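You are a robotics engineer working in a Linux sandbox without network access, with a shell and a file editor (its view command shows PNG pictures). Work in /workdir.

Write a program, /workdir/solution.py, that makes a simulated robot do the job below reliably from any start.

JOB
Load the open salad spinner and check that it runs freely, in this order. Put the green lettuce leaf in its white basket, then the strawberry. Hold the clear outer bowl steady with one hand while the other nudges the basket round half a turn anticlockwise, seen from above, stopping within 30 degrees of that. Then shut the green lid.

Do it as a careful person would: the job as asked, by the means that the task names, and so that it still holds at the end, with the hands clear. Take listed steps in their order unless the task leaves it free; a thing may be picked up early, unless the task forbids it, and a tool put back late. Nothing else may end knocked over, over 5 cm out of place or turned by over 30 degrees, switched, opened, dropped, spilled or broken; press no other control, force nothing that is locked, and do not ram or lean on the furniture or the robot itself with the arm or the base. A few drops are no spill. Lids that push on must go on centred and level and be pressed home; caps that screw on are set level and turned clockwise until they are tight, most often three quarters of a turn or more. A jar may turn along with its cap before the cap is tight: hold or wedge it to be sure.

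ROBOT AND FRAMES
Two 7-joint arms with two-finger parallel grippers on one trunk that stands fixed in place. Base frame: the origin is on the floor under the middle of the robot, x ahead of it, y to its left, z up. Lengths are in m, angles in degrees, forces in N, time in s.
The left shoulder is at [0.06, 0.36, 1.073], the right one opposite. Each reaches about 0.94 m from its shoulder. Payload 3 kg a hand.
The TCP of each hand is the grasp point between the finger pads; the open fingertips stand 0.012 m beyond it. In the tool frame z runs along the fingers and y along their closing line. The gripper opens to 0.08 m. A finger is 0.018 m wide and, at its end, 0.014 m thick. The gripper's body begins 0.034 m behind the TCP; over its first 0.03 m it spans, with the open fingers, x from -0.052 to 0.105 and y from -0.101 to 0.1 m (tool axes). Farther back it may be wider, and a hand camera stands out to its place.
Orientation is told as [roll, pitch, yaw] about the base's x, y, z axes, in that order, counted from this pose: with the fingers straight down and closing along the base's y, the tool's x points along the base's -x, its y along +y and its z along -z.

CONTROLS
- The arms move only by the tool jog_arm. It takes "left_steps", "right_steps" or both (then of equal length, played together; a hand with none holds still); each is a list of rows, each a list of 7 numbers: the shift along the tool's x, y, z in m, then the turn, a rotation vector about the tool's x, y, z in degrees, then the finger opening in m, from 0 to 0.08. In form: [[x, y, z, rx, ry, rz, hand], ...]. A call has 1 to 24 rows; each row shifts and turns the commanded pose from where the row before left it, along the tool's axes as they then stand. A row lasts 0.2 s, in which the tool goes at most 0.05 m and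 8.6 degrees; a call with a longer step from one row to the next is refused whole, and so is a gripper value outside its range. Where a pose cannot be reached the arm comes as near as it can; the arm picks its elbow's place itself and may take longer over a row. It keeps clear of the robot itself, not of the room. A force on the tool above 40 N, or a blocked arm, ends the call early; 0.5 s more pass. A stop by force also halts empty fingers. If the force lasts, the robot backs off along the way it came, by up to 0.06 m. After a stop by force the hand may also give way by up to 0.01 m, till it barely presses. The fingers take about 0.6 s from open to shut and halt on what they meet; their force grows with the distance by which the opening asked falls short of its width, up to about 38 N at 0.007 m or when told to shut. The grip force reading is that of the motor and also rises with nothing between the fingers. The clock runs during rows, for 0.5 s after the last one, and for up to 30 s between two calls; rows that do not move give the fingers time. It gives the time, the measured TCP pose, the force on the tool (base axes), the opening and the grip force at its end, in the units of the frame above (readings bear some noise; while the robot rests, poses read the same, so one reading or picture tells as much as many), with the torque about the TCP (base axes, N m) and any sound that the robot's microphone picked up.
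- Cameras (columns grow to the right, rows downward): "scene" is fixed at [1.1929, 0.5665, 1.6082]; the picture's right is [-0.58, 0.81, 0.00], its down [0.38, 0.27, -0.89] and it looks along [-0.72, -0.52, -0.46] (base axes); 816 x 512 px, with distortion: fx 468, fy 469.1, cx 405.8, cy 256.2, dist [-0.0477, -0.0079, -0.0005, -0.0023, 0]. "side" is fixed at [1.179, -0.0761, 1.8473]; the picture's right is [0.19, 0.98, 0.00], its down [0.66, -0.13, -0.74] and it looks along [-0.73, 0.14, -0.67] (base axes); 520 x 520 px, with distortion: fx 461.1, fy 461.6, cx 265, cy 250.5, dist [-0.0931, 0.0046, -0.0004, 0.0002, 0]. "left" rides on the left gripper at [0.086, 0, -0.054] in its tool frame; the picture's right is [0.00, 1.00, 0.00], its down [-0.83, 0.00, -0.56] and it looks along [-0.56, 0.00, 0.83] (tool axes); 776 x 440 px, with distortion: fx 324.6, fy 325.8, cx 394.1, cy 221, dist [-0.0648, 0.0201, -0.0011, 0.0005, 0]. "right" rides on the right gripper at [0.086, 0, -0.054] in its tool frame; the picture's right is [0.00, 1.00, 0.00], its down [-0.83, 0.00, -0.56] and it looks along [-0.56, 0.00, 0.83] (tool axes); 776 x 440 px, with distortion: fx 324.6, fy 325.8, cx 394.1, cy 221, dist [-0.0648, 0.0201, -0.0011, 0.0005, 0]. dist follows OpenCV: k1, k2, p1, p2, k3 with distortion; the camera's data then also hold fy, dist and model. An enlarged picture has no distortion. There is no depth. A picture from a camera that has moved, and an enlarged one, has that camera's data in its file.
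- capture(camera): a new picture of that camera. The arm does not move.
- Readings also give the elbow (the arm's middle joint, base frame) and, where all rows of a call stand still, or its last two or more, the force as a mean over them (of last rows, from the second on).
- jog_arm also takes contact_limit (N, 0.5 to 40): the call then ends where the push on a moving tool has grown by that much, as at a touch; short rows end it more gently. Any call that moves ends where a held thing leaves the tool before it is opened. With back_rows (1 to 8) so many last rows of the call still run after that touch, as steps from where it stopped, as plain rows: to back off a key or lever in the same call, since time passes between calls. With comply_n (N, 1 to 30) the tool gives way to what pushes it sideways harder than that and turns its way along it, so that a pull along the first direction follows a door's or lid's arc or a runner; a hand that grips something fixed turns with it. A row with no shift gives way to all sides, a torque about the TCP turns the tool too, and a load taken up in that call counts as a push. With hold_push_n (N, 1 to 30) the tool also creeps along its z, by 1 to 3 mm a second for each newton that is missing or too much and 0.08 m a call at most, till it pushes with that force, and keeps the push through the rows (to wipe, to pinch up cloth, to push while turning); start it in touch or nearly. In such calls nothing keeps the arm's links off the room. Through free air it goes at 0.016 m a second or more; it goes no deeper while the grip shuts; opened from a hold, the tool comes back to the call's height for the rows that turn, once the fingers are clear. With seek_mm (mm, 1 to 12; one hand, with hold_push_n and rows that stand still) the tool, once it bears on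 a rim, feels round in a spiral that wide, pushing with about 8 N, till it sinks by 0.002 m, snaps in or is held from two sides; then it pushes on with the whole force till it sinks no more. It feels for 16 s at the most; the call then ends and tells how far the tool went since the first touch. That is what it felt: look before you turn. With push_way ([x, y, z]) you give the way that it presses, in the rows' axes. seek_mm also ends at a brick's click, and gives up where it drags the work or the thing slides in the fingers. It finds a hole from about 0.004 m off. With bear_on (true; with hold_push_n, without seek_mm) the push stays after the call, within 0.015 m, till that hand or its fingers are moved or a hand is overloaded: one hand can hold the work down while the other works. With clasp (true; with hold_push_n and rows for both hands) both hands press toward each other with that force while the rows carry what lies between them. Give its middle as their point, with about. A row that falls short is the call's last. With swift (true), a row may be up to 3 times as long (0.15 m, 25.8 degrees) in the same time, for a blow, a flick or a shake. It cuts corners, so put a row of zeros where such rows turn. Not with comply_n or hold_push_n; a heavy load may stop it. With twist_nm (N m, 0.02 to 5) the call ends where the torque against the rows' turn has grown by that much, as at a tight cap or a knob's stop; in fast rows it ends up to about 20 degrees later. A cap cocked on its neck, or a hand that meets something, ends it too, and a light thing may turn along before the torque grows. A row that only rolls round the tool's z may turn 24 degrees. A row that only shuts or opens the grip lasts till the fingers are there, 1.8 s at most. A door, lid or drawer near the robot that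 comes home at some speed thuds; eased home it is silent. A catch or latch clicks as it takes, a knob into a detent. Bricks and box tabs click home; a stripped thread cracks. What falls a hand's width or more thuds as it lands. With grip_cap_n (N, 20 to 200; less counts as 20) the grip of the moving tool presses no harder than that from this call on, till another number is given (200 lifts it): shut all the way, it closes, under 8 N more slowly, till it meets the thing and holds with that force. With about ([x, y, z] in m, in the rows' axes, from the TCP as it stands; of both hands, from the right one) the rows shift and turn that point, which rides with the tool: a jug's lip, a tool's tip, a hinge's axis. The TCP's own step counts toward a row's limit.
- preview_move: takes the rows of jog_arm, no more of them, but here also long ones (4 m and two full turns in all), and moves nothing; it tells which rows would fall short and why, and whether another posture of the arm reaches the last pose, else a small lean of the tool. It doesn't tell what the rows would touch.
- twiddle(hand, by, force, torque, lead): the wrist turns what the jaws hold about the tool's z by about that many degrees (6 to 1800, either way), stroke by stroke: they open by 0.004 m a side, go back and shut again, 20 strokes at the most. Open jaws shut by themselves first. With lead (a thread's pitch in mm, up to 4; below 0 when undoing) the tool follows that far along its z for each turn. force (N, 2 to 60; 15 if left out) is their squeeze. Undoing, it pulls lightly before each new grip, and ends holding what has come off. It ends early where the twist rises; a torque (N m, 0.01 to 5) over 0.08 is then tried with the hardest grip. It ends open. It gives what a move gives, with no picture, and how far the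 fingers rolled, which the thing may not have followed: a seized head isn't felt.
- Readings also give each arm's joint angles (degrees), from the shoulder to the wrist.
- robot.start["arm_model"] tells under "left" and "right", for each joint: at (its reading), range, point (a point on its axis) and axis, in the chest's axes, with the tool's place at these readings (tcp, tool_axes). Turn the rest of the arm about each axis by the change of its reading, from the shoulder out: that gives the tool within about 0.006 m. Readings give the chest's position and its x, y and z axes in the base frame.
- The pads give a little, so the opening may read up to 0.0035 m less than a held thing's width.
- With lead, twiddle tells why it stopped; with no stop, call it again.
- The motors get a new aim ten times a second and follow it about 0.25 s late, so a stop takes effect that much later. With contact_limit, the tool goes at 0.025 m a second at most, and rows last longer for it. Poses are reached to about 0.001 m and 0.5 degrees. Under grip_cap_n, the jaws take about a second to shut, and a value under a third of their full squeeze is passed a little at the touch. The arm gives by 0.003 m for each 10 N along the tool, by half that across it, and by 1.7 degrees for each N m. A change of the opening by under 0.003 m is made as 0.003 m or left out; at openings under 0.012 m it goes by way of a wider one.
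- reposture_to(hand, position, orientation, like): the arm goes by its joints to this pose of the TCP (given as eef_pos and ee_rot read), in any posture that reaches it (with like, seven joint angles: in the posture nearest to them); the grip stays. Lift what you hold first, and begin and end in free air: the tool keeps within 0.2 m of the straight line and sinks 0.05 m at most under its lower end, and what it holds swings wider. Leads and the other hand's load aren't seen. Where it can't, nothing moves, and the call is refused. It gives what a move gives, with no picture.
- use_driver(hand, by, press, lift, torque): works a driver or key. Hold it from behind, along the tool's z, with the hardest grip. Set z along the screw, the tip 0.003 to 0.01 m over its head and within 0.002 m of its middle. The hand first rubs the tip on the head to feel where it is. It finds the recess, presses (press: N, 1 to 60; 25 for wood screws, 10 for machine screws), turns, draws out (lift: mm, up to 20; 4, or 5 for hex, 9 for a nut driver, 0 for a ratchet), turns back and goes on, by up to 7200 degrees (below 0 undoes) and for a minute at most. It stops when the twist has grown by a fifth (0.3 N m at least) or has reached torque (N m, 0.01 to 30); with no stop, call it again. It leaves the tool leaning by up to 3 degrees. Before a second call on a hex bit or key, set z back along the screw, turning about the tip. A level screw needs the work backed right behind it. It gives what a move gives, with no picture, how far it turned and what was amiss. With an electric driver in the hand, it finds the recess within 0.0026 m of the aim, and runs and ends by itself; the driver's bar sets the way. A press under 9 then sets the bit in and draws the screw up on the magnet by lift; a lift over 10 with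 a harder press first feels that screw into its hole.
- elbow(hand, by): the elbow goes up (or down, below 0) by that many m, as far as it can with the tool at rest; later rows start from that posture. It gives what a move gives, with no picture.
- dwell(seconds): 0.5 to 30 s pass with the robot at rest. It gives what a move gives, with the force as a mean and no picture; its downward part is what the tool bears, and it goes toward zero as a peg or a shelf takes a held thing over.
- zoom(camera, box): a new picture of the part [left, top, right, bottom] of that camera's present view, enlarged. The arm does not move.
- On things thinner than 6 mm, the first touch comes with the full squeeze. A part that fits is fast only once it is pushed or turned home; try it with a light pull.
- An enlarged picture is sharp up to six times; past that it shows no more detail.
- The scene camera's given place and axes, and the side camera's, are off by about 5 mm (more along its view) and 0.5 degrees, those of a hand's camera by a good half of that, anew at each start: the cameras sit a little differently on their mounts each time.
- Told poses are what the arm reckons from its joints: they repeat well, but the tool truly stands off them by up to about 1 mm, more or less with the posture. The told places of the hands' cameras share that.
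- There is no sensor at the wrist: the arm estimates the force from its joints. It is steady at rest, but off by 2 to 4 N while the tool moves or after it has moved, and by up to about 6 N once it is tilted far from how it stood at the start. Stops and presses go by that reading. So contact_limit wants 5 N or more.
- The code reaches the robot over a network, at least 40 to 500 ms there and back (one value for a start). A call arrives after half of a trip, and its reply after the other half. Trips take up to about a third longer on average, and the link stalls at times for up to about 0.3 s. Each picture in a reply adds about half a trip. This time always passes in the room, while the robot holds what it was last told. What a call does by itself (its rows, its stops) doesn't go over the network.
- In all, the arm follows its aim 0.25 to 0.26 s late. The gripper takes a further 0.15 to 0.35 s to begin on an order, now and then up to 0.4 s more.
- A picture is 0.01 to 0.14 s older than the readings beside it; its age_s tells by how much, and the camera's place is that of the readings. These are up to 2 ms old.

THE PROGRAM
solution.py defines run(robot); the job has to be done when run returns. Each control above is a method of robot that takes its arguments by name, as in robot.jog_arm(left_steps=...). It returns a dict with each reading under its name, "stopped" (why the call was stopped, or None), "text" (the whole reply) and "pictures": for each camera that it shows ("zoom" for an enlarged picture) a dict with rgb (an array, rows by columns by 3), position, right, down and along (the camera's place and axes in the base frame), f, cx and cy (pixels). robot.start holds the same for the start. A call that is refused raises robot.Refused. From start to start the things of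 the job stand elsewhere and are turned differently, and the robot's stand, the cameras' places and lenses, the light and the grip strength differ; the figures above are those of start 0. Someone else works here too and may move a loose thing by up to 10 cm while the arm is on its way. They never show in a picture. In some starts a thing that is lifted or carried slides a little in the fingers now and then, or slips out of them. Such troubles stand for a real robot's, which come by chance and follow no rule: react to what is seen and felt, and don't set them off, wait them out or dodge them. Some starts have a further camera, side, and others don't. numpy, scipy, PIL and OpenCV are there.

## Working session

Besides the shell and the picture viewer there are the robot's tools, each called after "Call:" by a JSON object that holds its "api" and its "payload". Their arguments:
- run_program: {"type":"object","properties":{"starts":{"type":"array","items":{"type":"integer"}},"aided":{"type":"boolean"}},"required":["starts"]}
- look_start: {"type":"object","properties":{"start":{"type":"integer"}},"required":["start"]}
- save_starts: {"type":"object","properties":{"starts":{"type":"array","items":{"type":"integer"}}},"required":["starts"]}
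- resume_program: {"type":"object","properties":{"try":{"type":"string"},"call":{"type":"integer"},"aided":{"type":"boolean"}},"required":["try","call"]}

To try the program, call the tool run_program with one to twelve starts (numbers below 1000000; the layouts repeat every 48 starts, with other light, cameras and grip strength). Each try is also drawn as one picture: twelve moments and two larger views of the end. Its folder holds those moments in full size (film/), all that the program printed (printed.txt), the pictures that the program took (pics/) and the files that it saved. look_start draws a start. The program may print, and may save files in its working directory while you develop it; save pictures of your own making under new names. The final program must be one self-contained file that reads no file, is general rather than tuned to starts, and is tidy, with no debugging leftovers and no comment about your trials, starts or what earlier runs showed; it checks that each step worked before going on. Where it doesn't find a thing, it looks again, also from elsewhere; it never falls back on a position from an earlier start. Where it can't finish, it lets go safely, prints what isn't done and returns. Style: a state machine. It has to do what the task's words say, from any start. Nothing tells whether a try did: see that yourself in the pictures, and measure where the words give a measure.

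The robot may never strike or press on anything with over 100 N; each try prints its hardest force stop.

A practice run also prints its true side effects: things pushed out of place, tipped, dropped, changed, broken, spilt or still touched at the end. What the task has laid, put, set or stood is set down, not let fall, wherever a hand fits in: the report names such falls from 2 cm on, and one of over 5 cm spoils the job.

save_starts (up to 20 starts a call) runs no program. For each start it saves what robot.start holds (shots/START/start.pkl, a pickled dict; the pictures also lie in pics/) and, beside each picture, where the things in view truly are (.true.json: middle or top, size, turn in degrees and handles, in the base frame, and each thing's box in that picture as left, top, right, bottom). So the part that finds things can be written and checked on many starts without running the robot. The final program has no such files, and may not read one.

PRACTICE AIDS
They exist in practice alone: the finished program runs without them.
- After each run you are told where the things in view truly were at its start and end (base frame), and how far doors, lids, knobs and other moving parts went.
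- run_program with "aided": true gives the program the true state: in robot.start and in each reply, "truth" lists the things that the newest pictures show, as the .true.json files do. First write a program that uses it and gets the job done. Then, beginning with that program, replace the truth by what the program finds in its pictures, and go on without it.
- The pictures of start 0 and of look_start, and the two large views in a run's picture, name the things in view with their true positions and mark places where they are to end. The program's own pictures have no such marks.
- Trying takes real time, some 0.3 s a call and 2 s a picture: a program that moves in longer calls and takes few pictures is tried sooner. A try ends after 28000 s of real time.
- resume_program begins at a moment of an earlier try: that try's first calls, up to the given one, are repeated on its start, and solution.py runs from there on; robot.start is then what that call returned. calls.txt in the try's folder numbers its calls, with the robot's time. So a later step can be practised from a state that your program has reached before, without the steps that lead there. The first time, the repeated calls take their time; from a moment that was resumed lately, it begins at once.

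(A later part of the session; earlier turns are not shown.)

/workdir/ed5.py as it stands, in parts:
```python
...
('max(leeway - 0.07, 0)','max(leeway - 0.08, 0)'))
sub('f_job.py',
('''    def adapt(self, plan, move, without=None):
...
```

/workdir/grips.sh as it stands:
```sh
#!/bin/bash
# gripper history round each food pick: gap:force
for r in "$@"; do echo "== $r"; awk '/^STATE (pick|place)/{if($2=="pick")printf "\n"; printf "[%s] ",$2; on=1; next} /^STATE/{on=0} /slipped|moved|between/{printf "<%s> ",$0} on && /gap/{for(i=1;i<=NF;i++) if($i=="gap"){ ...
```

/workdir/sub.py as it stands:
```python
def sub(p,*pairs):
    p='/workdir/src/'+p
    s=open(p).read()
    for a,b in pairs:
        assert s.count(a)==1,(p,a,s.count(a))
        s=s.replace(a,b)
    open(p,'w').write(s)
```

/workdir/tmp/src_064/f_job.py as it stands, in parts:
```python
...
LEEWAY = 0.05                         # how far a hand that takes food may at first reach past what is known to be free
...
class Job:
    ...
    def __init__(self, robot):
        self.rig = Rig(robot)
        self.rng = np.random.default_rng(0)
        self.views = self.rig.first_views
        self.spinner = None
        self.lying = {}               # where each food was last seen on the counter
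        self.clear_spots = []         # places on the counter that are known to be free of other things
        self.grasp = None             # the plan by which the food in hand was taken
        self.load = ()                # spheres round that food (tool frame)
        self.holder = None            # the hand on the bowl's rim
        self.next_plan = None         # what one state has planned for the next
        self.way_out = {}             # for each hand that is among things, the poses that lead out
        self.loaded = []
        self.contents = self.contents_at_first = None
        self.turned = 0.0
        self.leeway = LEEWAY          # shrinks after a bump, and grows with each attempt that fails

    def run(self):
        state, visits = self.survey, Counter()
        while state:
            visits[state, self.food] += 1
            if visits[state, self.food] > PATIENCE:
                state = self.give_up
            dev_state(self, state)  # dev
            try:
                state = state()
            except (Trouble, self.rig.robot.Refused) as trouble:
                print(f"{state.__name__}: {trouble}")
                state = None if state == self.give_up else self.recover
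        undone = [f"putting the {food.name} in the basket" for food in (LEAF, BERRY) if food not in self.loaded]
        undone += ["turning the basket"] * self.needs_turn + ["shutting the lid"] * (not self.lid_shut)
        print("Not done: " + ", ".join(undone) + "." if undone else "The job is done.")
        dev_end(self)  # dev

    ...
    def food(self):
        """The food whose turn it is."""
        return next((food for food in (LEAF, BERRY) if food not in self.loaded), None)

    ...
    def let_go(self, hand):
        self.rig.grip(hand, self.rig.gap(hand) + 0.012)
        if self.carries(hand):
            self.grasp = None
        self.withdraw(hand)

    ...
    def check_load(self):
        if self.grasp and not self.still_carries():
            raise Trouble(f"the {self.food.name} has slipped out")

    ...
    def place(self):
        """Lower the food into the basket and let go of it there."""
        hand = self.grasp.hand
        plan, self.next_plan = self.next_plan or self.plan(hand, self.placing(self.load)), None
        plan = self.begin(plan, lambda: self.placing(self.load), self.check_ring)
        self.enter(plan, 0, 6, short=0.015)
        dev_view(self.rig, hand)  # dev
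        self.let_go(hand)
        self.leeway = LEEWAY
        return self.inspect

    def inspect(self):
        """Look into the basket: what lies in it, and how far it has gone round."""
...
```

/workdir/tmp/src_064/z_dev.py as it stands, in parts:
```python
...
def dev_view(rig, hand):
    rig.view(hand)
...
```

```bash
cd /workdir && ./grips.sh runs/066_* | cut -c1-420; for r in 066_start1018 066_start1007; do echo "== $r"; awk '/^STATE place/{n++; on=1} /^STATE inspect/{on=0} on' runs/$r/printed.txt | cut -c1-170; done; echo; for r in 058_start558 060_start789 062_start933; do echo "== $r"; grep -B9 "slipped out" runs/$r/printed.txt | cut -c1-220; done
```

```text
== runs/066_start1007

[pick] 42.6:1.1 47.4:0.1 44.4:0.0 42.3:1.5 42.3:1.4 [place] r42.0:0.8 r42.0:0.9 42.0:1.1 
[pick] 30.0:0.5 35.1:0.1 32.1:0.0 29.4:0.9 29.4:0.9 [place] r29.4:0.8 r29.4:1.3 29.4:1.0 41.4:0.1 41.4:0.1 
== runs/066_start1018

[pick] <pick: the lettuce leaf has been moved> 
[pick] 43.2:0.9 48.0:0.1 45.2:0.1 42.8:1.1 47.6:0.0 44.8:0.0 42.4:1.8 42.4:1.5 [place] r42.4:1.9 r42.4:2.2 42.4:1.1 
[pick] 30.4:0.4 35.2:0.0 32.0:0.1 29.6:0.8 34.4:0.0 31.6:0.1 29.2:1.5 29.2:1.9 [place] r29.2:1.2 r29.2:1.2 r29.2:1.4 r29.2:1.3 r28.8:1.1 28.8:0.9 40.8:0.1 40.8:0.2 
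== 066_start1018
STATE place 100.0
       101.8 right repost at [ 0.581  -0.1904  1.1231] off [-0.  -0.1  0.1] F [1.2 0.2 0.9] gap 0.0424/0.0422 1.9 N 
       103.4 right repost at [0.652  0.0021 1.1103] off [ 0.3 -0.1  0.3] F [ 1.4 -0.3  0.7] gap 0.0424/0.0422 2.2 N 
        truth leaf ([0.652, 0.006, 1.1], 103.0, 26)
    ring score 0.39
    spinner [ 0.6494 -0.0287] 127.6 ERR [0.4 0.3] -0.4
    plan placing right cost 1.06 fault 0.0006 [ 0.208  0.054  0.337  0.008 -0.002  0.958] [ 3. 27. 31. 82.  6. 71. 17.]
       110.4 right jog_ar at [0.6515 0.0026 0.9583] off [ 0.1 -0.1  0.3] F [2.2 3.1 3.6] gap 0.0424/0.0422 1.1 N 
        truth leaf ([0.652, 0.007, 0.948], 103.0, 26)
       112.1 right jog_ar at [0.6513 0.0025 0.9578] off [-0.1 -0.2 -0.2] F [2.3 2.8 3.6] gap 0.0544/0.0544 0.0 N 
       115.2 right jog_ar at [0.651  0.0022 1.1101] off [-0.4 -0.5  0.1] F [ 1.1  0.2 -0.1] gap 0.0544/0.0544 0.1 N 
STATE place 181.2
       182.8 left repost at [0.4907 0.2967 1.0605] off [-0.4 -0.1  0. ] F [-2.4  3.2 -2.6] gap 0.0292/0.0290 1.2 N 
       184.3 left repost at [0.6042 0.3008 1.1408] off [0.  0.2 0.4] F [-1.6  2.5 -2.7] gap 0.0292/0.0290 1.2 N 
       185.9 left repost at [0.6    0.2172 1.3035] off [ 0.  -0.3  0.4] F [-1.1  2.4 -2.4] gap 0.0292/0.0290 1.4 N 
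       187.5 left repost at [0.6145 0.0629 1.2872] off [ 0.3 -0.  -0.3] F [-1.4  1.6 -0.4] gap 0.0292/0.0290 1.3 N 
       189.1 left repost at [ 0.6747 -0.0268  1.0738] off [-0.2 -0.1 -0.2] F [-1.9  1.6 -1.2] gap 0.0288/0.0290 1.1 N 
        truth strawberry ([0.676, -0.022, 1.069], -164.0, 27)
    ring score 0.37
    spinner [ 0.6485 -0.0298] 127.6 ERR [-0.5 -0.8] -0.4
    plan placing left cost 1.37 fault 0.0003 [-1.236  0.12   0.285  0.006 -0.002  0.961] [ 79.  50. -67.  76.  30.  73. -54.]
       194.5 left jog_ar at [ 0.6751 -0.0268  0.9602] off [ 0.4  0.1 -0.6] F [-2.8  1.1 -0.5] gap 0.0288/0.0290 0.9 N 
        truth strawberry ([0.676, -0.022, 0.955], -165.0, 27)
       196.2 left jog_ar at [ 0.6752 -0.0269  0.9604] off [ 0.5 -0.  -0.4] F [-2.7  1.1 -0.4] gap 0.0408/0.0408 0.1 N 
       198.8 left jog_ar at [ 0.6749 -0.0273  1.0741] off [ 0.2 -0.4  0.1] F [-1.9  0.5 -1.7] gap 0.0408/0.0408 0.2 N 
== 066_start1007
STATE place 81.9
        86.1 right repost at [ 0.6777 -0.103   1.1449] off [ 0.3 -0.   0.1] F [-0.2 -1.4  1.1] gap 0.0420/0.0418 0.8 N 
        88.3 right repost at [0.6657 0.0423 1.1099] off [-0.2  0.5 -0.1] F [2.3 0.5 1.2] gap 0.0420/0.0418 0.9 N 
        truth leaf ([0.671, 0.045, 1.099], -164.0, 24)
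    ring score 0.26
    spinner [0.6496 0.0214] -0.1 ERR [-1.4  1.4] -0.1
    plan placing right cost 1.23 fault 0.0006 [ 2.036  0.016 -0.313  0.012  0.002  0.959] [ 32.  22.   3.  88.  -5.  52. -80.]
        95.9 right jog_ar at [0.6691 0.0449 0.959 ] off [ 0.3  0.3 -0.3] F [1.1 0.6 0.8] gap 0.0420/0.0418 1.1 N 
        truth leaf ([0.674, 0.048, 0.947], -164.0, 24)
        98.2 right jog_ar at [0.6691 0.0449 0.9593] off [ 0.3  0.3 -0. ] F [1.1 0.6 0.9] gap 0.0540/0.0540 0.1 N 
       101.7 right jog_ar at [0.6687 0.0443 1.1094] off [-0.2 -0.4 -0.6] F [ 1.2  0.6 -0.1] gap 0.0540/0.0540 0.1 N 
STATE place 170.0
       171.7 left repost at [0.6584 0.1441 1.0642] off [-0.   0.3 -0.1] F [ 1.1 -0.4 -0.8] gap 0.0294/0.0295 0.8 N 
       174.4 left repost at [0.6328 0.0018 1.0742] off [0.2 0.5 0.2] F [ 0.5 -0.2 -0.9] gap 0.0294/0.0295 1.3 N 
        truth strawberry ([0.631, 0.0, 1.069], -116.0, 26)
    ring score 0.32
    spinner [0.6494 0.0192] 0.7 ERR [-1.6 -0.8] 0.7
    plan placing left cost 1.14 fault 0.0000 [-0.613  0.121 -0.295 -0.003  0.002  0.96 ] [-4. 36. 45. 77. -8. 83.  3.]
       180.5 left jog_ar at [ 0.6316 -0.0004  0.9591] off [-0.4 -0.2 -0.8] F [ 0.4 -1.3  1.2] gap 0.0294/0.0295 1.0 N 
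        truth strawberry ([0.63, -0.002, 0.955], -116.0, 26)
       182.8 left jog_ar at [ 0.6318 -0.0002  0.9595] off [-0.2  0.  -0.4] F [ 0.4 -1.3  1.4] gap 0.0414/0.0414 0.1 N 
       185.7 left jog_ar at [0.6323 0.0002 1.0741] off [0.3 0.4 0.1] F [-0.1  0.2 -0.7] gap 0.0414/0.0414 0.1 N 

== 058_start558
    plan grasping right cost 41.55 fault 0.0000 [-0.948  0.893  0.     0.    -0.01  -0.028  0.022] [ -83.   84.   81.  118.  -76.   29. -195.]
        77.4 right jog_ar at [ 0.7692 -0.3819  0.9373] off [-0.6  0.3 -0.3] F [-2.2 -1.6 -0.7] gap 0.0800/0.0800 0.0 N 
    food lettuce leaf [ 0.7917 -0.3611] -84 w 0.84 eyes 1 ERR [ 1.7 -9.1] 0
        80.3 right jog_ar at [ 0.79   -0.3641  0.9157] off [-0.1 -0.1 -0. ] F [-3.5 -1.3  0.9] gap 0.0800/0.0800 0.0 N 
        81.8 right jog_ar at [ 0.7899 -0.3642  0.9154] off [-0.2 -0.2 -0.3] F [-4.1 -1.4 -0.6] gap 0.0760/0.0765 0.0 N 
        83.3 right jog_ar at [ 0.7899 -0.3642  0.9154] off [-0.2 -0.2 -0.3] F [-4.1 -1.7 -0.6] gap 0.0730/0.0734 0.0 N 
        85.2 right jog_ar at [ 0.7899 -0.3642  0.9154] off [-0.2 -0.2 -0.3] F [-4.  -1.4 -0.5] gap 0.0781/0.0780 0.1 N 
        86.7 right jog_ar at [ 0.7899 -0.3642  0.9155] off [-0.2 -0.2 -0.2] F [-3.9 -1.5 -0.5] gap 0.0781/0.0755 0.1 N 
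        89.6 right jog_ar at [ 0.7147 -0.3926  0.9629] off [-0.5  0.2 -0.5] F [ 0.1  1.  -1.2] gap 0.0781/0.0755 0.0 N 
pick: the lettuce leaf has slipped out
== 060_start789
       210.7 left jog_ar at [0.7363 0.4079 0.9209] off [0.5 0.4 0. ] F [ 0.9 -0.3 -1.8] gap 0.0363/0.0368 0.0 N 
       212.1 left jog_ar at [0.7363 0.4079 0.9209] off [0.5 0.4 0. ] F [ 0.8 -0.3 -1.6] gap 0.0339/0.0337 1.4 N 
        forces 1.4 1.9 1.5 2.2 1.7
       219.5 left jog_ar at [0.6927 0.4484 0.9724] off [-0.5  0.5  0.1] F [-0.8 -1.8 -1.8] gap 0.0339/0.0337 1.2 N 
STATE place 219.5
       222.0 left repost at [0.7674 0.5102 1.0056] off [ -71.3  -29.1 -161.3] F [-1.3 -2.9 -3.1] gap 0.0335/0.0337 0.0 N stopped (left hand): the held thing left the tool; the commanded pose is now the measured 
    POSTURE asked [-64.  44.  66.  88.  93.  19. -26.] got [-70.  59.  76.  93. 125.  -9. -37.]
       223.7 left repost at [0.8385 0.5393 1.1668] off [-0.2  0.  -0.1] F [ 1.2 -1.2 -2.1] gap 0.0335/0.0337 0.0 N 
        truth strawberry ([0.831, 0.512, 0.917], 130.0, 58)
place: the strawberry has slipped out
== 062_start933
        59.2 right jog_ar at [ 0.7458 -0.2585  0.9156] off [-0.3 -0.1  0.3] F [0.7 0.7 0.8] gap 0.0473/0.0475 0.1 N 
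        60.4 right jog_ar at [ 0.7458 -0.2585  0.9156] off [-0.3 -0.1  0.3] F [0.8 0.6 0.8] gap 0.0444/0.0447 0.0 N 
        61.6 right jog_ar at [ 0.7458 -0.2585  0.9156] off [-0.3 -0.1  0.3] F [0.8 0.7 0.8] gap 0.0418/0.0418 1.7 N 
        forces 1.7 2.1 1.9 1.3 1.4
        68.6 right jog_ar at [ 0.7135 -0.2724  1.0186] off [ 0.3  0.4 -0.6] F [ 1.3  0.7 -0.6] gap 0.0418/0.0418 1.7 N 
STATE place 68.6
        70.8 right repost at [ 0.7161 -0.1327  1.0664] off [-0.2 -0.6  0.1] F [1.8 1.2 0.7] gap 0.0414/0.0418 0.0 N stopped (right hand): the held thing left the tool; the commanded pose is now the measured heard: thud
        71.7 right repost at [ 0.7161 -0.1327  1.0662] off [-0.2 -0.6 -0.1] F [2.  1.3 0.4] gap 0.0414/0.0418 0.1 N 
        truth leaf ([0.71, -0.167, 0.904], 39.0, 0)
place: the lettuce leaf has slipped out
```

```bash
cd /workdir && python - <<'E'
from sub import sub
sub('f_job.py',
('''        self.loaded = []
''','''        self.loaded = []              # the food that has been seen in the basket
        self.set_down = set()         # the food that a hand has let go of there, as opposed to fallen in
'''),
('''        undone += ["turning the basket"]''','''        undone += [f"setting the {food.name} down (it fell in)" for food in self.loaded if food not in self.set_down]
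        undone += ["turning the basket"]'''),
('''        dev_view(self.rig, hand)  # dev
        self.let_go(hand)
        self.leeway = LEEWAY
''','''        dev_view(self.rig, hand)  # dev
        self.check_load()
        self.set_down.add(self.food)
        self.let_go(hand)
        self.leeway = LEEWAY
'''))
E
grep -n "def place" -A14 src/f_job.py; grep -h -A1 -E "jog_ar at \[ ?[0-9.]+ +-?[0-9.]+ +0\.9[5-7][0-9]*\]" runs/06[236]_*/printed.txt | grep -E "gap 0\.0(2[6-9]|3[0-3]|4[0-3])" | awk '{for(i=1;i<=NF;i++) if($i=="gap") print $(i+2)}' | sort -n | uniq -c | tr '\n' ';'
```

```text
335:    def place(self):
336-        """Lower the food into the basket and let go of it there."""
337-        hand = self.grasp.hand
338-        plan, self.next_plan = self.next_plan or self.plan(hand, self.placing(self.load)), None
339-        plan = self.begin(plan, lambda: self.placing(self.load), self.check_ring)
340-        self.enter(plan, 0, 6, short=0.015)
341-        dev_view(self.rig, hand)  # dev
342-        self.check_load()
343-        self.set_down.add(self.food)
344-        self.let_go(hand)
345-        self.leeway = LEEWAY
346-        return self.inspect
347-
348-    def inspect(self):
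349-        """Look into the basket: what lies in it, and how far it has gone round."""
     17 0.0;     17 0.1;      2 0.2;      4 0.8;      4 0.9;      3 1.0;      3 1.1;      2 1.2;      4 1.3;      6 1.4;      1 1.5;      2 1.6;      1 1.7;      3 1.9;      1 2.0;      1 2.3;
```

```bash
cd /workdir && python - <<'E'
from sub import sub
sub('f_job.py',('''        self.check_load()
        self.set_down.add(self.food)
''','''        self.set_down.add(self.food)
'''))
E
python build.py final && cp solution.py tmp/final_067.py && rm -rf tmp/src_067 && cp -r src tmp/src_067 && diff tmp/final_064.py solution.py; awk 'length>120' solution.py | wc -l; python tmp/sheet.py 065
```

```text
1540 lines
1084c1084,1085
<         self.loaded = []
---
>         self.loaded = []              # the food that has been seen in the basket
>         self.set_down = set()         # the food that a hand has let go of there, as opposed to fallen in
1100a1102
>         undone += [f"setting the {food.name} down (it fell in)" for food in self.loaded if food not in self.set_down]
1384a1387
>         self.set_down.add(self.food)
0
```

View /workdir/tmp/sheet.png

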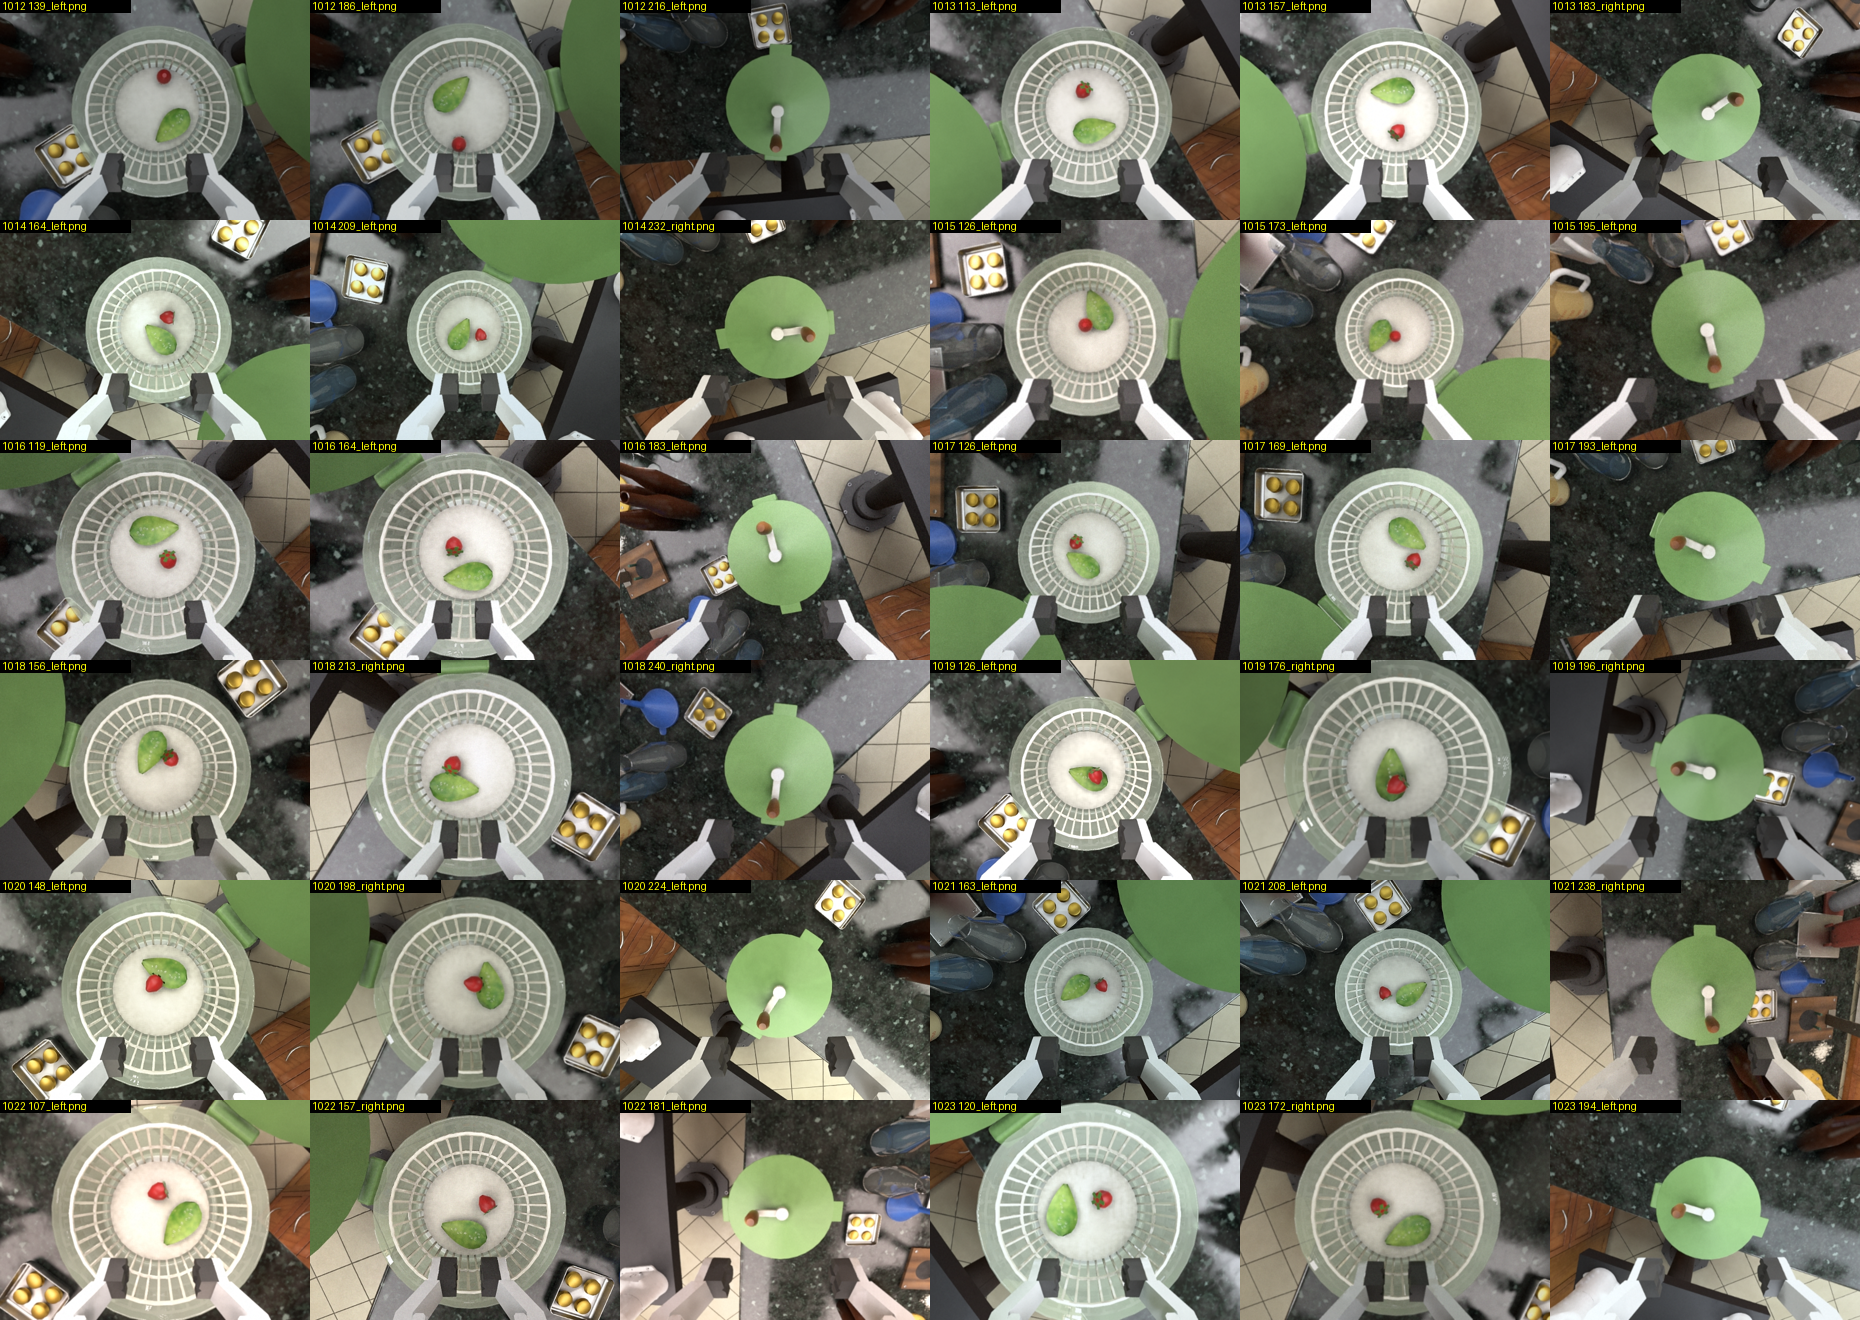

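Call:
{"api": "run_program", "payload": {"starts": [1024,1025,1026,1027,1028,1029,1030,1031,1032,1033,1034,1035]}}

```text
start 1024: the program ran to its end; ended at 295 s after 156 calls; force stops 0; side effects: none; picture: runs/067_start1024/film.png
truly, at the start (base frame, m): lettuce leaf middle [0.56, -0.193, 0.904], turned 109.0 degrees; salad spinner basket top [0.625, 0.033, 0.916], turned -71.0 degrees; strawberry middle [0.754, 0.446, 0.914], turned -116.0 degrees; salad spinner middle [0.632, 0.036, 0.964], turned -71.0 degrees; salad spinner basket middle [0.625, 0.033, 0.947], turned to -0.0 degrees (shut 0.0, open 360.0); salad spinner lid middle [0.788, 0.09, 1.158], turned to 105.0 degrees (shut 0.0, open 105.0)
truly, at the end (base frame, m): salad spinner middle [0.629, 0.036, 0.964], turned -70.0 degrees; salad spinner basket middle [0.622, 0.033, 0.947], turned to 178.9 degrees (shut 0.0, open 360.0); salad spinner lid middle [0.62, 0.032, 1.029], turned to -0.0 degrees (shut 0.0, open 105.0)
truly, parts that move: salad spinner basket turns from 0 (shut) to 360 (open) degrees: -0 at the start, -0 to -0 on the way, -0 at the end; salad spinner lid turns from 0 (shut) to 105 (open) degrees: 105 at the start, -0 to 105 on the way, -0 at the end; salad spinner crank turns from 0 (shut) to 360 (open) degrees: -0 at the start, -0.1 to 0.1 on the way, 0 at the end; basin cupboard left door turns from 0 (shut) to 102 (open) degrees: 0 at the start, 0 to 0 on the way, 0 at the end; cutlery top drawer slides from 0 (shut) to 380 (open) mm: 0 at the start, 0 to 0 on the way, 0 at the end; cutlery second drawer slides from 0 (shut) to 380 (open) mm: 0 at the start, 0 to 0 on the way, 0 at the end; salad spinner basket turns from 0 (shut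) to 360 (open) degrees: -0 at the start, -0 to 179.1 on the way, 179.1 at the end; salad spinner basket turns from 0 (shut) to 360 (open) degrees: 179.1 at the start, 179.1 to 179.1 on the way, 179.1 at the end
The job is done.

start 1025: the program ran to its end; ended at 473 s after 262 calls; force stops 0; side effects: none; picture: runs/067_start1025/film.png
truly, at the start (base frame, m): lettuce leaf middle [0.565, -0.283, 0.904], turned 68.0 degrees; salad spinner basket top [0.725, 0.033, 0.916], turned -18.0 degrees; strawberry middle [0.938, 0.303, 0.914], turned 102.0 degrees; salad spinner middle [0.727, 0.04, 0.964], turned -18.0 degrees; salad spinner basket middle [0.725, 0.033, 0.947], turned to 0.0 degrees (shut 0.0, open 360.0); salad spinner lid middle [0.778, 0.198, 1.158], turned to 105.0 degrees (shut 0.0, open 105.0)
truly, at the end (base frame, m): lettuce leaf middle [0.696, -0.001, 0.92], turned -132.0 degrees; salad spinner middle [0.726, 0.037, 0.964], turned -17.0 degrees; salad spinner basket middle [0.724, 0.03, 0.947], turned to 177.0 degrees (shut 0.0, open 360.0); salad spinner lid middle [0.723, 0.028, 1.029], turned to -0.0 degrees (shut 0.0, open 105.0)
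truly, parts that move: salad spinner basket turns from 0 (shut) to 360 (open) degrees: 0 at the start, 0 to 0.2 on the way, 0.2 at the end; salad spinner lid turns from 0 (shut) to 105 (open) degrees: 105 at the start, -0 to 105 on the way, -0 at the end; cutlery top drawer slides from 0 (shut) to 380 (open) mm: 0 at the start, 0 to 0 on the way, 0 at the end; butter churn crank turns from 0 (shut) to 360 (open) degrees: 0 at the start, 0 to 0 on the way, 0 at the end; butter churn paddle turns from 0 (shut) to 360 (open) degrees: 0 at the start, 0 to 0 on the way, 0 at the end; soda maker ram slides from -2 (shut) to 51 (open) mm: 0 at the start, 0 to 0 on the way, 0 at the end; soda maker gas valve turns from 0 (shut) to 180 (open) degrees: 0 at the start, 0 to 0 on the way, 0 at the end; soda maker locking bolt slides from 0 (shut) to 22 (open) mm: 0 at the start, 0 to 0 on the way, 0 at the end
pick: the strawberry is not where it was
pick: the strawberry is not where it was
pick: the strawberry has been moved
pick: the strawberry is not where it was
The job is done.

start 1026: the program ran to its end; ended at 416 s after 213 calls; force stops 0; side effects: none; picture: runs/067_start1026/film.png
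truly, at the start (base frame, m): lettuce leaf middle [0.71, 0.287, 0.904], turned -121.0 degrees; salad spinner basket top [0.452, 0.463, 0.916], turned 19.0 degrees; strawberry middle [0.325, 0.733, 0.914], turned -48.0 degrees; salad spinner middle [0.449, 0.47, 0.964], turned 19.0 degrees; salad spinner basket middle [0.452, 0.463, 0.947], turned to -0.0 degrees (shut 0.0, open 360.0); salad spinner lid middle [0.395, 0.626, 1.158], turned to 105.0 degrees (shut 0.0, open 105.0)
truly, at the end (base frame, m): lettuce leaf middle [0.472, 0.488, 0.92], turned 40.0 degrees; strawberry middle [0.442, 0.45, 0.931], turned -125.0 degrees; salad spinner middle [0.449, 0.469, 0.964], turned 18.0 degrees; salad spinner basket middle [0.452, 0.462, 0.947], turned to 175.2 degrees (shut 0.0, open 360.0); salad spinner lid middle [0.452, 0.46, 1.029], turned to -0.0 degrees (shut 0.0, open 105.0)
truly, parts that move: salad spinner basket turns from 0 (shut) to 360 (open) degrees: -0 at the start, -0 to 175.4 on the way, 175.4 at the end; salad spinner lid turns from 0 (shut) to 105 (open) degrees: 105 at the start, -0 to 105 on the way, -0 at the end; salad spinner crank turns from 0 (shut) to 360 (open) degrees: -0 at the start, -0 to -0 on the way, -0 at the end; cutlery top drawer slides from 0 (shut) to 380 (open) mm: 0 at the start, 0 to 0 on the way, 0 at the end; soda maker locking bolt slides from 0 (shut) to 22 (open) mm: 0 at the start, 0 to 0 on the way, 0 at the end; soda maker ram slides from -2 (shut) to 51 (open) mm: 0 at the start, 0 to 0 on the way, 0 at the end; cutlery second drawer slides from 0 (shut) to 380 (open) mm: 0 at the start, 0 to 0 on the way, 0 at the end; salad spinner basket turns from 0 (shut) to 360 (open) degrees: 175.3 at the start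, 175.3 to 175.3 on the way, 175.3 at the end
pick: the strawberry has slipped out
The job is done.

start 1027: the program ran to its end; ended at 328 s after 186 calls; force stops 0; side effects: none; picture: runs/067_start1027/film.png
truly, at the start (base frame, m): lettuce leaf middle [0.727, -0.334, 0.904], turned -152.0 degrees; salad spinner basket top [0.703, -0.113, 0.916], turned 81.0 degrees; strawberry middle [0.887, 0.343, 0.914], turned -41.0 degrees; salad spinner middle [0.696, -0.112, 0.964], turned 81.0 degrees; salad spinner basket middle [0.703, -0.113, 0.947], turned to -0.0 degrees (shut 0.0, open 360.0); salad spinner lid middle [0.532, -0.085, 1.158], turned to 105.0 degrees (shut 0.0, open 105.0); salad spinner crank middle [0.497, -0.079, 1.103], turned to 0.0 degrees (shut 0.0, open 360.0)
truly, at the end (base frame, m): lettuce leaf middle [0.744, -0.108, 0.92], turned 14.0 degrees; salad spinner middle [0.694, -0.113, 0.964], turned 81.0 degrees; salad spinner basket middle [0.702, -0.114, 0.947], turned to 178.2 degrees (shut 0.0, open 360.0); salad spinner lid middle [0.704, -0.114, 1.029], turned to -0.0 degrees (shut 0.0, open 105.0); food dehydrator heat dial middle [0.21, 0.766, 1.137], turned to 0.0 degrees (shut 0.0, open 180.0)
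truly, parts that move: salad spinner basket turns from 0 (shut) to 360 (open) degrees: -0 at the start, -0.4 to 178.3 on the way, 178.2 at the end; salad spinner lid turns from 0 (shut) to 105 (open) degrees: 105 at the start, -0 to 105 on the way, -0 at the end; salad spinner crank turns from 0 (shut) to 360 (open) degrees: 0 at the start, 0 to 0.1 on the way, 0 at the end; food dehydrator heat dial turns from 0 (shut) to 180 (open) degrees: 0 at the start, 0 to 0 on the way, 0 at the end; cutlery top drawer slides from 0 (shut) to 380 (open) mm: 0 at the start, 0 to 0 on the way, 0 at the end; food dehydrator door turns from 0 (shut) to 110 (open) degrees: 0 at the start, 0 to 0 on the way, 0 at the end; butter churn paddle turns from 0 (shut) to 360 (open) degrees: 0 at the start, 0 to 0 on the way, 0 at the end; butter churn crank turns from 0 (shut) to 360 (open) degrees: 0 at the start, 0 to 0 on the way, 0 at the end
hold: stopped in row 3 (left hand): the force on the tool changed by as much as was asked; the commanded pose now lies on the row's line, as far along as the tool got
The job is done.

start 1028: the program ran to its end; ended at 369 s after 193 calls; force stops 0; side effects: none; picture: runs/067_start1028/film.png
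truly, at the start (base frame, m): lettuce leaf middle [0.758, -0.453, 0.904], turned 159.0 degrees; salad spinner basket top [0.704, -0.051, 0.916], turned 8.0 degrees; strawberry middle [0.668, 0.469, 0.914], turned 149.0 degrees; salad spinner middle [0.703, -0.043, 0.964], turned 8.0 degrees; salad spinner basket middle [0.704, -0.051, 0.947], turned to -0.0 degrees (shut 0.0, open 360.0); salad spinner lid middle [0.679, 0.12, 1.158], turned to 105.0 degrees (shut 0.0, open 105.0); salad spinner crank middle [0.674, 0.156, 1.103], turned to -0.0 degrees (shut 0.0, open 360.0)
truly, at the end (base frame, m): lettuce leaf middle [0.706, -0.011, 0.92], turned 93.0 degrees; salad spinner middle [0.703, -0.05, 0.964], turned 8.0 degrees; salad spinner basket middle [0.704, -0.057, 0.947], turned to 182.8 degrees (shut 0.0, open 360.0); salad spinner lid middle [0.704, -0.059, 1.029], turned to -0.0 degrees (shut 0.0, open 105.0); food dehydrator heat dial middle [0.26, 0.916, 1.137], turned to 0.0 degrees (shut 0.0, open 180.0)
truly, parts that move: salad spinner basket turns from 0 (shut) to 360 (open) degrees: -0 at the start, -0.1 to 0.1 on the way, 0.1 at the end; salad spinner lid turns from 0 (shut) to 105 (open) degrees: 105 at the start, -0 to 105 on the way, -0 at the end; salad spinner crank turns from 0 (shut) to 360 (open) degrees: -0 at the start, -0 to -0 on the way, 0 at the end; food dehydrator heat dial turns from 0 (shut) to 180 (open) degrees: 0 at the start, 0 to 0 on the way, 0 at the end; food dehydrator door turns from 0 (shut) to 110 (open) degrees: 0 at the start, 0 to 0 on the way, 0 at the end; cutlery top drawer slides from 0 (shut) to 380 (open) mm: 0 at the start, 0 to 0 on the way, 0 at the end; cutlery second drawer slides from 0 (shut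) to 380 (open) mm: 0 at the start, 0 to 0 on the way, 0 at the end; salad spinner basket turns from 0 (shut) to 360 (open) degrees: 0.1 at the start, 0.1 to 0.1 on the way, 0.1 at the end
The job is done.

start 1029: the program ran to its end; ended at 496 s after 226 calls; force stops 0; side effects: none; picture: runs/067_start1029/film.png
truly, at the start (base frame, m): lettuce leaf middle [0.733, -0.27, 0.904], turned -46.0 degrees; salad spinner basket top [0.655, 0.193, 0.916], turned 9.0 degrees; strawberry middle [0.741, 0.407, 0.914], turned 150.0 degrees; salad spinner middle [0.654, 0.201, 0.964], turned 9.0 degrees; salad spinner basket middle [0.655, 0.193, 0.947], turned to -0.0 degrees (shut 0.0, open 360.0); salad spinner lid middle [0.628, 0.364, 1.158], turned to 105.0 degrees (shut 0.0, open 105.0)
truly, at the end (base frame, m): lettuce leaf middle [0.624, 0.202, 0.92], turned -10.0 degrees; strawberry middle [0.684, 0.167, 0.933], turned -37.0 degrees; salad spinner middle [0.655, 0.197, 0.964], turned 10.0 degrees; salad spinner basket middle [0.656, 0.19, 0.947], turned to 184.2 degrees (shut 0.0, open 360.0); salad spinner lid middle [0.656, 0.188, 1.029], turned to -0.0 degrees (shut 0.0, open 105.0)
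truly, parts that move: salad spinner basket turns from 0 (shut) to 360 (open) degrees: -0 at the start, -0 to 184.5 on the way, 184.5 at the end; salad spinner lid turns from 0 (shut) to 105 (open) degrees: 105 at the start, -0 to 105 on the way, -0 at the end; salad spinner crank turns from 0 (shut) to 360 (open) degrees: -0 at the start, -0.2 to -0 on the way, -0.2 at the end; cutlery top drawer slides from 0 (shut) to 380 (open) mm: 0 at the start, 0 to 0 on the way, 0 at the end; cutlery second drawer slides from 0 (shut) to 380 (open) mm: 0 at the start, 0 to 0 on the way, 0 at the end; butter churn crank turns from 0 (shut) to 360 (open) degrees: 0 at the start, 0 to 0 on the way, 0 at the end; salad spinner basket turns from 0 (shut) to 360 (open) degrees: 0.1 at the start, 0.1 to 184.2 on the way, 184.2 at the end; salad spinner basket turns from 0 (shut) to 360 (open) degrees: 184.3 at the start, 184.3 to 184.3 on the way, 184.3 at the end
pick: the strawberry seems out of reach
pick: the strawberry seems out of reach
pick: the strawberry seems out of reach
pick: the strawberry seems out of reach
pick: the left hand has no room for it
pick: the left arm took another posture
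pick: the left arm took another posture
pick: the left arm took another posture
The job is done.

start 1030: the program ran to its end; ended at 292 s after 160 calls; force stops 0; side effects: none; picture: runs/067_start1030/film.png
truly, at the start (base frame, m): lettuce leaf middle [0.595, -0.269, 0.904], turned -91.0 degrees; salad spinner basket top [0.715, 0.134, 0.916], turned -33.0 degrees; strawberry middle [0.676, 0.399, 0.914], turned 176.0 degrees; salad spinner middle [0.719, 0.14, 0.964], turned -33.0 degrees; salad spinner basket middle [0.715, 0.134, 0.947], turned to 0.0 degrees (shut 0.0, open 360.0); salad spinner lid middle [0.808, 0.28, 1.158], turned to 105.0 degrees (shut 0.0, open 105.0)
truly, at the end (base frame, m): strawberry middle [0.685, 0.142, 0.93], turned -15.0 degrees; salad spinner middle [0.719, 0.137, 0.964], turned -31.0 degrees; salad spinner basket middle [0.715, 0.131, 0.947], turned to 180.1 degrees (shut 0.0, open 360.0); salad spinner lid middle [0.714, 0.129, 1.029], turned to -0.0 degrees (shut 0.0, open 105.0); food dehydrator heat dial middle [0.21, 0.866, 1.137], turned to 0.0 degrees (shut 0.0, open 180.0)
truly, parts that move: salad spinner basket turns from 0 (shut) to 360 (open) degrees: 0 at the start, 0 to 0.1 on the way, 0.1 at the end; salad spinner lid turns from 0 (shut) to 105 (open) degrees: 105 at the start, -0 to 105 on the way, -0 at the end; food dehydrator heat dial turns from 0 (shut) to 180 (open) degrees: 0 at the start, 0 to 0 on the way, 0 at the end; basin cupboard left door turns from 0 (shut) to 102 (open) degrees: 0 at the start, 0 to 0 on the way, 0 at the end; salad spinner crank turns from 0 (shut) to 360 (open) degrees: -0 at the start, -0.2 to -0 on the way, -0.1 at the end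; cutlery top drawer slides from 0 (shut) to 380 (open) mm: 0 at the start, 0 to 0 on the way, 0 at the end; cutlery second drawer slides from 0 (shut) to 380 (open) mm: 0 at the start, 0 to 0 on the way, 0 at the end; food dehydrator door turns from 0 (shut) to 110 (open) degrees: 0 at the start, 0 to 0 on the way, 0 at the end
The job is done.

start 1031: the program ran to its end; ended at 259 s after 141 calls; force stops 0; side effects: none; picture: runs/067_start1031/film.png
truly, at the start (base frame, m): lettuce leaf middle [0.566, -0.242, 0.904], turned -113.0 degrees; salad spinner basket top [0.598, 0.02, 0.916], turned -90.0 degrees; strawberry middle [0.707, 0.45, 0.914], turned 84.0 degrees; salad spinner middle [0.605, 0.02, 0.964], turned -90.0 degrees; salad spinner basket middle [0.598, 0.02, 0.947], turned to -0.0 degrees (shut 0.0, open 360.0); salad spinner lid middle [0.771, 0.02, 1.158], turned to 105.0 degrees (shut 0.0, open 105.0)
truly, at the end (base frame, m): lettuce leaf middle [0.574, -0.018, 0.92], turned 58.0 degrees; salad spinner basket top [0.593, 0.021, 0.916], turned 87.0 degrees; salad spinner middle [0.6, 0.021, 0.964], turned -89.0 degrees; salad spinner basket middle [0.593, 0.021, 0.947], turned to 176.6 degrees (shut 0.0, open 360.0); salad spinner lid middle [0.591, 0.021, 1.029], turned to -0.0 degrees (shut 0.0, open 105.0)
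truly, parts that move: salad spinner basket turns from 0 (shut) to 360 (open) degrees: -0 at the start, -0 to -0 on the way, 0 at the end; salad spinner lid turns from 0 (shut) to 105 (open) degrees: 105 at the start, 0 to 105 on the way, -0 at the end; salad spinner crank turns from 0 (shut) to 360 (open) degrees: -0 at the start, -0 to 0.1 on the way, 0.1 at the end; cutlery top drawer slides from 0 (shut) to 380 (open) mm: 0 at the start, 0 to 0 on the way, 0 at the end; cutlery second drawer slides from 0 (shut) to 380 (open) mm: 0 at the start, 0 to 0 on the way, 0 at the end; salad spinner basket turns from 0 (shut) to 360 (open) degrees: -0 at the start, -0 to 177.1 on the way, 176.7 at the end; soda maker locking bolt slides from 0 (shut) to 22 (open) mm: 0 at the start, 0 to 0 on the way, 0 at the end; salad spinner basket turns from 0 (shut) to 360 (open) degrees: 176.5 at the start, 176.5 to 176.5 on the way, 176.5 at the end
The job is done.

start 1032: the program ran to its end; ended at 414 s after 227 calls; force stops 0; side effects: none; picture: runs/067_start1032/film.png
truly, at the start (base frame, m): lettuce leaf middle [0.826, -0.133, 0.904], turned 168.0 degrees; salad spinner basket top [0.617, 0.048, 0.916], turned -177.0 degrees; strawberry middle [0.536, 0.407, 0.914], turned -174.0 degrees; salad spinner middle [0.617, 0.041, 0.964], turned -177.0 degrees; salad spinner basket middle [0.617, 0.048, 0.947], turned to -0.0 degrees (shut 0.0, open 360.0); salad spinner lid middle [0.627, -0.125, 1.158], turned to 105.0 degrees (shut 0.0, open 105.0)
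truly, at the end (base frame, m): lettuce leaf middle [0.589, 0.025, 0.92], turned -115.0 degrees; strawberry middle [0.604, 0.076, 0.93], turned -50.0 degrees; salad spinner middle [0.617, 0.043, 0.964], turned -176.0 degrees; salad spinner basket middle [0.616, 0.05, 0.947], turned to 180.4 degrees (shut 0.0, open 360.0); salad spinner lid middle [0.616, 0.052, 1.029], turned to -0.0 degrees (shut 0.0, open 105.0)
truly, parts that move: salad spinner basket turns from 0 (shut) to 360 (open) degrees: -0 at the start, -0 to 0.2 on the way, 0.1 at the end; salad spinner lid turns from 0 (shut) to 105 (open) degrees: 105 at the start, -0 to 105 on the way, -0 at the end; salad spinner crank turns from 0 (shut) to 360 (open) degrees: -0 at the start, -0.1 to -0 on the way, -0.1 at the end; bottle capper ram slides from -2 (shut) to 54 (open) mm: -0 at the start, -0 to -0 on the way, -0 at the end; citrus press ram slides from -2 (shut) to 64 (open) mm: -0 at the start, -0 to -0 on the way, -0 at the end; cutlery top drawer slides from 0 (shut) to 380 (open) mm: 0 at the start, 0 to 0 on the way, 0 at the end; salad spinner basket turns from 0 (shut) to 360 (open) degrees: 0.1 at the start, -0.1 to 180.3 on the way, 180.3 at the end; salad spinner basket turns from 0 (shut) to 360 (open) degrees: 180.3 at the start, 180.3 to 180.4 on the way, 180.4 at the end
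pick: the right arm took another posture
The job is done.

start 1033: the program ran to its end; ended at 306 s after 157 calls; force stops 0; side effects: none; picture: runs/067_start1033/film.png
truly, at the start (base frame, m): lettuce leaf middle [0.697, -0.259, 0.904], turned -95.0 degrees; salad spinner basket top [0.658, -0.014, 0.916], turned 76.0 degrees; strawberry middle [0.874, 0.104, 0.914], turned 28.0 degrees; salad spinner middle [0.651, -0.012, 0.964], turned 76.0 degrees; salad spinner basket middle [0.658, -0.014, 0.947], turned to -0.0 degrees (shut 0.0, open 360.0); salad spinner lid middle [0.49, 0.028, 1.158], turned to 105.0 degrees (shut 0.0, open 105.0); salad spinner crank middle [0.455, 0.036, 1.103], turned to -0.0 degrees (shut 0.0, open 360.0)
truly, at the end (base frame, m): lettuce leaf middle [0.676, -0.056, 0.92], turned 104.0 degrees; salad spinner basket top [0.661, -0.015, 0.916], turned -104.0 degrees; strawberry middle [0.706, 0.01, 0.933], turned -43.0 degrees; salad spinner middle [0.654, -0.014, 0.964], turned 76.0 degrees; salad spinner basket middle [0.661, -0.015, 0.947], turned to 179.9 degrees (shut 0.0, open 360.0); salad spinner lid middle [0.663, -0.016, 1.029], turned to -0.0 degrees (shut 0.0, open 105.0); food dehydrator heat dial middle [0.16, 0.866, 1.137], turned to 0.0 degrees (shut 0.0, open 180.0)
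truly, parts that move: salad spinner basket turns from 0 (shut) to 360 (open) degrees: -0 at the start, -0.2 to 180.2 on the way, 179.8 at the end; salad spinner lid turns from 0 (shut) to 105 (open) degrees: 105 at the start, -0 to 105 on the way, -0 at the end; salad spinner crank turns from 0 (shut) to 360 (open) degrees: -0 at the start, -0.1 to -0 on the way, -0.1 at the end; cutlery top drawer slides from 0 (shut) to 380 (open) mm: 0 at the start, 0 to 0 on the way, 0 at the end; salad spinner basket turns from 0 (shut) to 360 (open) degrees: 179.9 at the start, 179.9 to 179.9 on the way, 179.9 at the end; salad spinner basket turns from 0 (shut) to 360 (open) degrees: 180 at the start, 180 to 180 on the way, 180 at the end; salad spinner basket turns from 0 (shut) to 360 (open) degrees: 179.9 at the start, 179.9 to 179.9 on the way, 179.9 at the end; food dehydrator heat dial turns from 0 (shut) to 180 (open) degrees: 0 at the start, 0 to 0 on the way, 0 at the end
The job is done.

start 1034: the program ran to its end; ended at 318 s after 155 calls; force stops 0; side effects: none; picture: runs/067_start1034/film.png
truly, at the start (base frame, m): lettuce leaf middle [0.6, -0.117, 0.904], turned 135.0 degrees; salad spinner basket top [0.613, 0.085, 0.916], turned 8.0 degrees; strawberry middle [0.71, 0.579, 0.914], turned -105.0 degrees; salad spinner middle [0.612, 0.092, 0.964], turned 8.0 degrees; salad spinner basket middle [0.613, 0.085, 0.947], turned to 0.0 degrees (shut 0.0, open 360.0); salad spinner lid middle [0.589, 0.256, 1.158], turned to 105.0 degrees (shut 0.0, open 105.0); salad spinner crank middle [0.584, 0.292, 1.103], turned to 0.0 degrees (shut 0.0, open 360.0)
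truly, at the end (base frame, m): lettuce leaf middle [0.587, 0.052, 0.92], turned -127.0 degrees; salad spinner middle [0.611, 0.092, 0.964], turned 7.0 degrees; salad spinner basket middle [0.612, 0.085, 0.947], turned to 179.9 degrees (shut 0.0, open 360.0); salad spinner lid middle [0.612, 0.083, 1.029], turned to -0.0 degrees (shut 0.0, open 105.0)
truly, parts that move: salad spinner basket turns from 0 (shut) to 360 (open) degrees: 0 at the start, -0.1 to 180.1 on the way, 180.1 at the end; salad spinner lid turns from 0 (shut) to 105 (open) degrees: 105 at the start, -0 to 105 on the way, -0 at the end; salad spinner crank turns from 0 (shut) to 360 (open) degrees: 0 at the start, 0 to 0 on the way, 0 at the end; cutlery top drawer slides from 0 (shut) to 380 (open) mm: 0 at the start, 0 to 0 on the way, 0 at the end; salad spinner basket turns from 0 (shut) to 360 (open) degrees: -0.1 at the start, -0.1 to 179.7 on the way, 179.7 at the end; salad spinner basket turns from 0 (shut) to 360 (open) degrees: 180 at the start, 179.9 to 180 on the way, 179.9 at the end; salad spinner basket turns from 0 (shut) to 360 (open) degrees: 179.9 at the start, 179.9 to 179.9 on the way, 179.9 at the end
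The job is done.

start 1035: the program ran to its end; ended at 290 s after 169 calls; force stops 0; side effects: none; picture: runs/067_start1035/film.png
truly, at the start (base frame, m): lettuce leaf middle [0.679, -0.363, 0.904], turned 71.0 degrees; salad spinner basket top [0.624, 0.117, 0.916], turned -130.0 degrees; strawberry middle [0.525, 0.399, 0.914], turned -95.0 degrees; salad spinner middle [0.63, 0.112, 0.964], turned -130.0 degrees; salad spinner basket middle [0.624, 0.117, 0.947], turned to -0.0 degrees (shut 0.0, open 360.0); salad spinner lid middle [0.755, 0.005, 1.158], turned to 105.0 degrees (shut 0.0, open 105.0)
truly, at the end (base frame, m): strawberry middle [0.674, 0.144, 0.929], turned 75.0 degrees; salad spinner middle [0.627, 0.116, 0.964], turned -130.0 degrees; salad spinner basket middle [0.622, 0.12, 0.947], turned to 176.0 degrees (shut 0.0, open 360.0); salad spinner lid middle [0.62, 0.122, 1.029], turned to -0.0 degrees (shut 0.0, open 105.0)
truly, parts that move: salad spinner basket turns from 0 (shut) to 360 (open) degrees: -0 at the start, -0 to 176 on the way, 176 at the end; salad spinner lid turns from 0 (shut) to 105 (open) degrees: 105 at the start, -0 to 105 on the way, -0 at the end; salad spinner crank turns from 0 (shut) to 360 (open) degrees: -0 at the start, -0.1 to -0 on the way, -0.1 at the end; cutlery top drawer slides from 0 (shut) to 380 (open) mm: 0 at the start, 0 to 0 on the way, 0 at the end; cutlery second drawer slides from 0 (shut) to 380 (open) mm: 0 at the start, 0 to 0 on the way, 0 at the end; salad spinner basket turns from 0 (shut) to 360 (open) degrees: 0.3 at the start, 0.2 to 176.3 on the way, 176.1 at the end; bottle capper ram slides from -2 (shut) to 54 (open) mm: -0 at the start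, -0 to -0 on the way, -0 at the end; salad spinner basket turns from 0 (shut) to 360 (open) degrees: 175.7 at the start, 175.7 to 175.7 on the way, 175.7 at the end
check_lid: it found no way there; nothing moved
The job is done.
```

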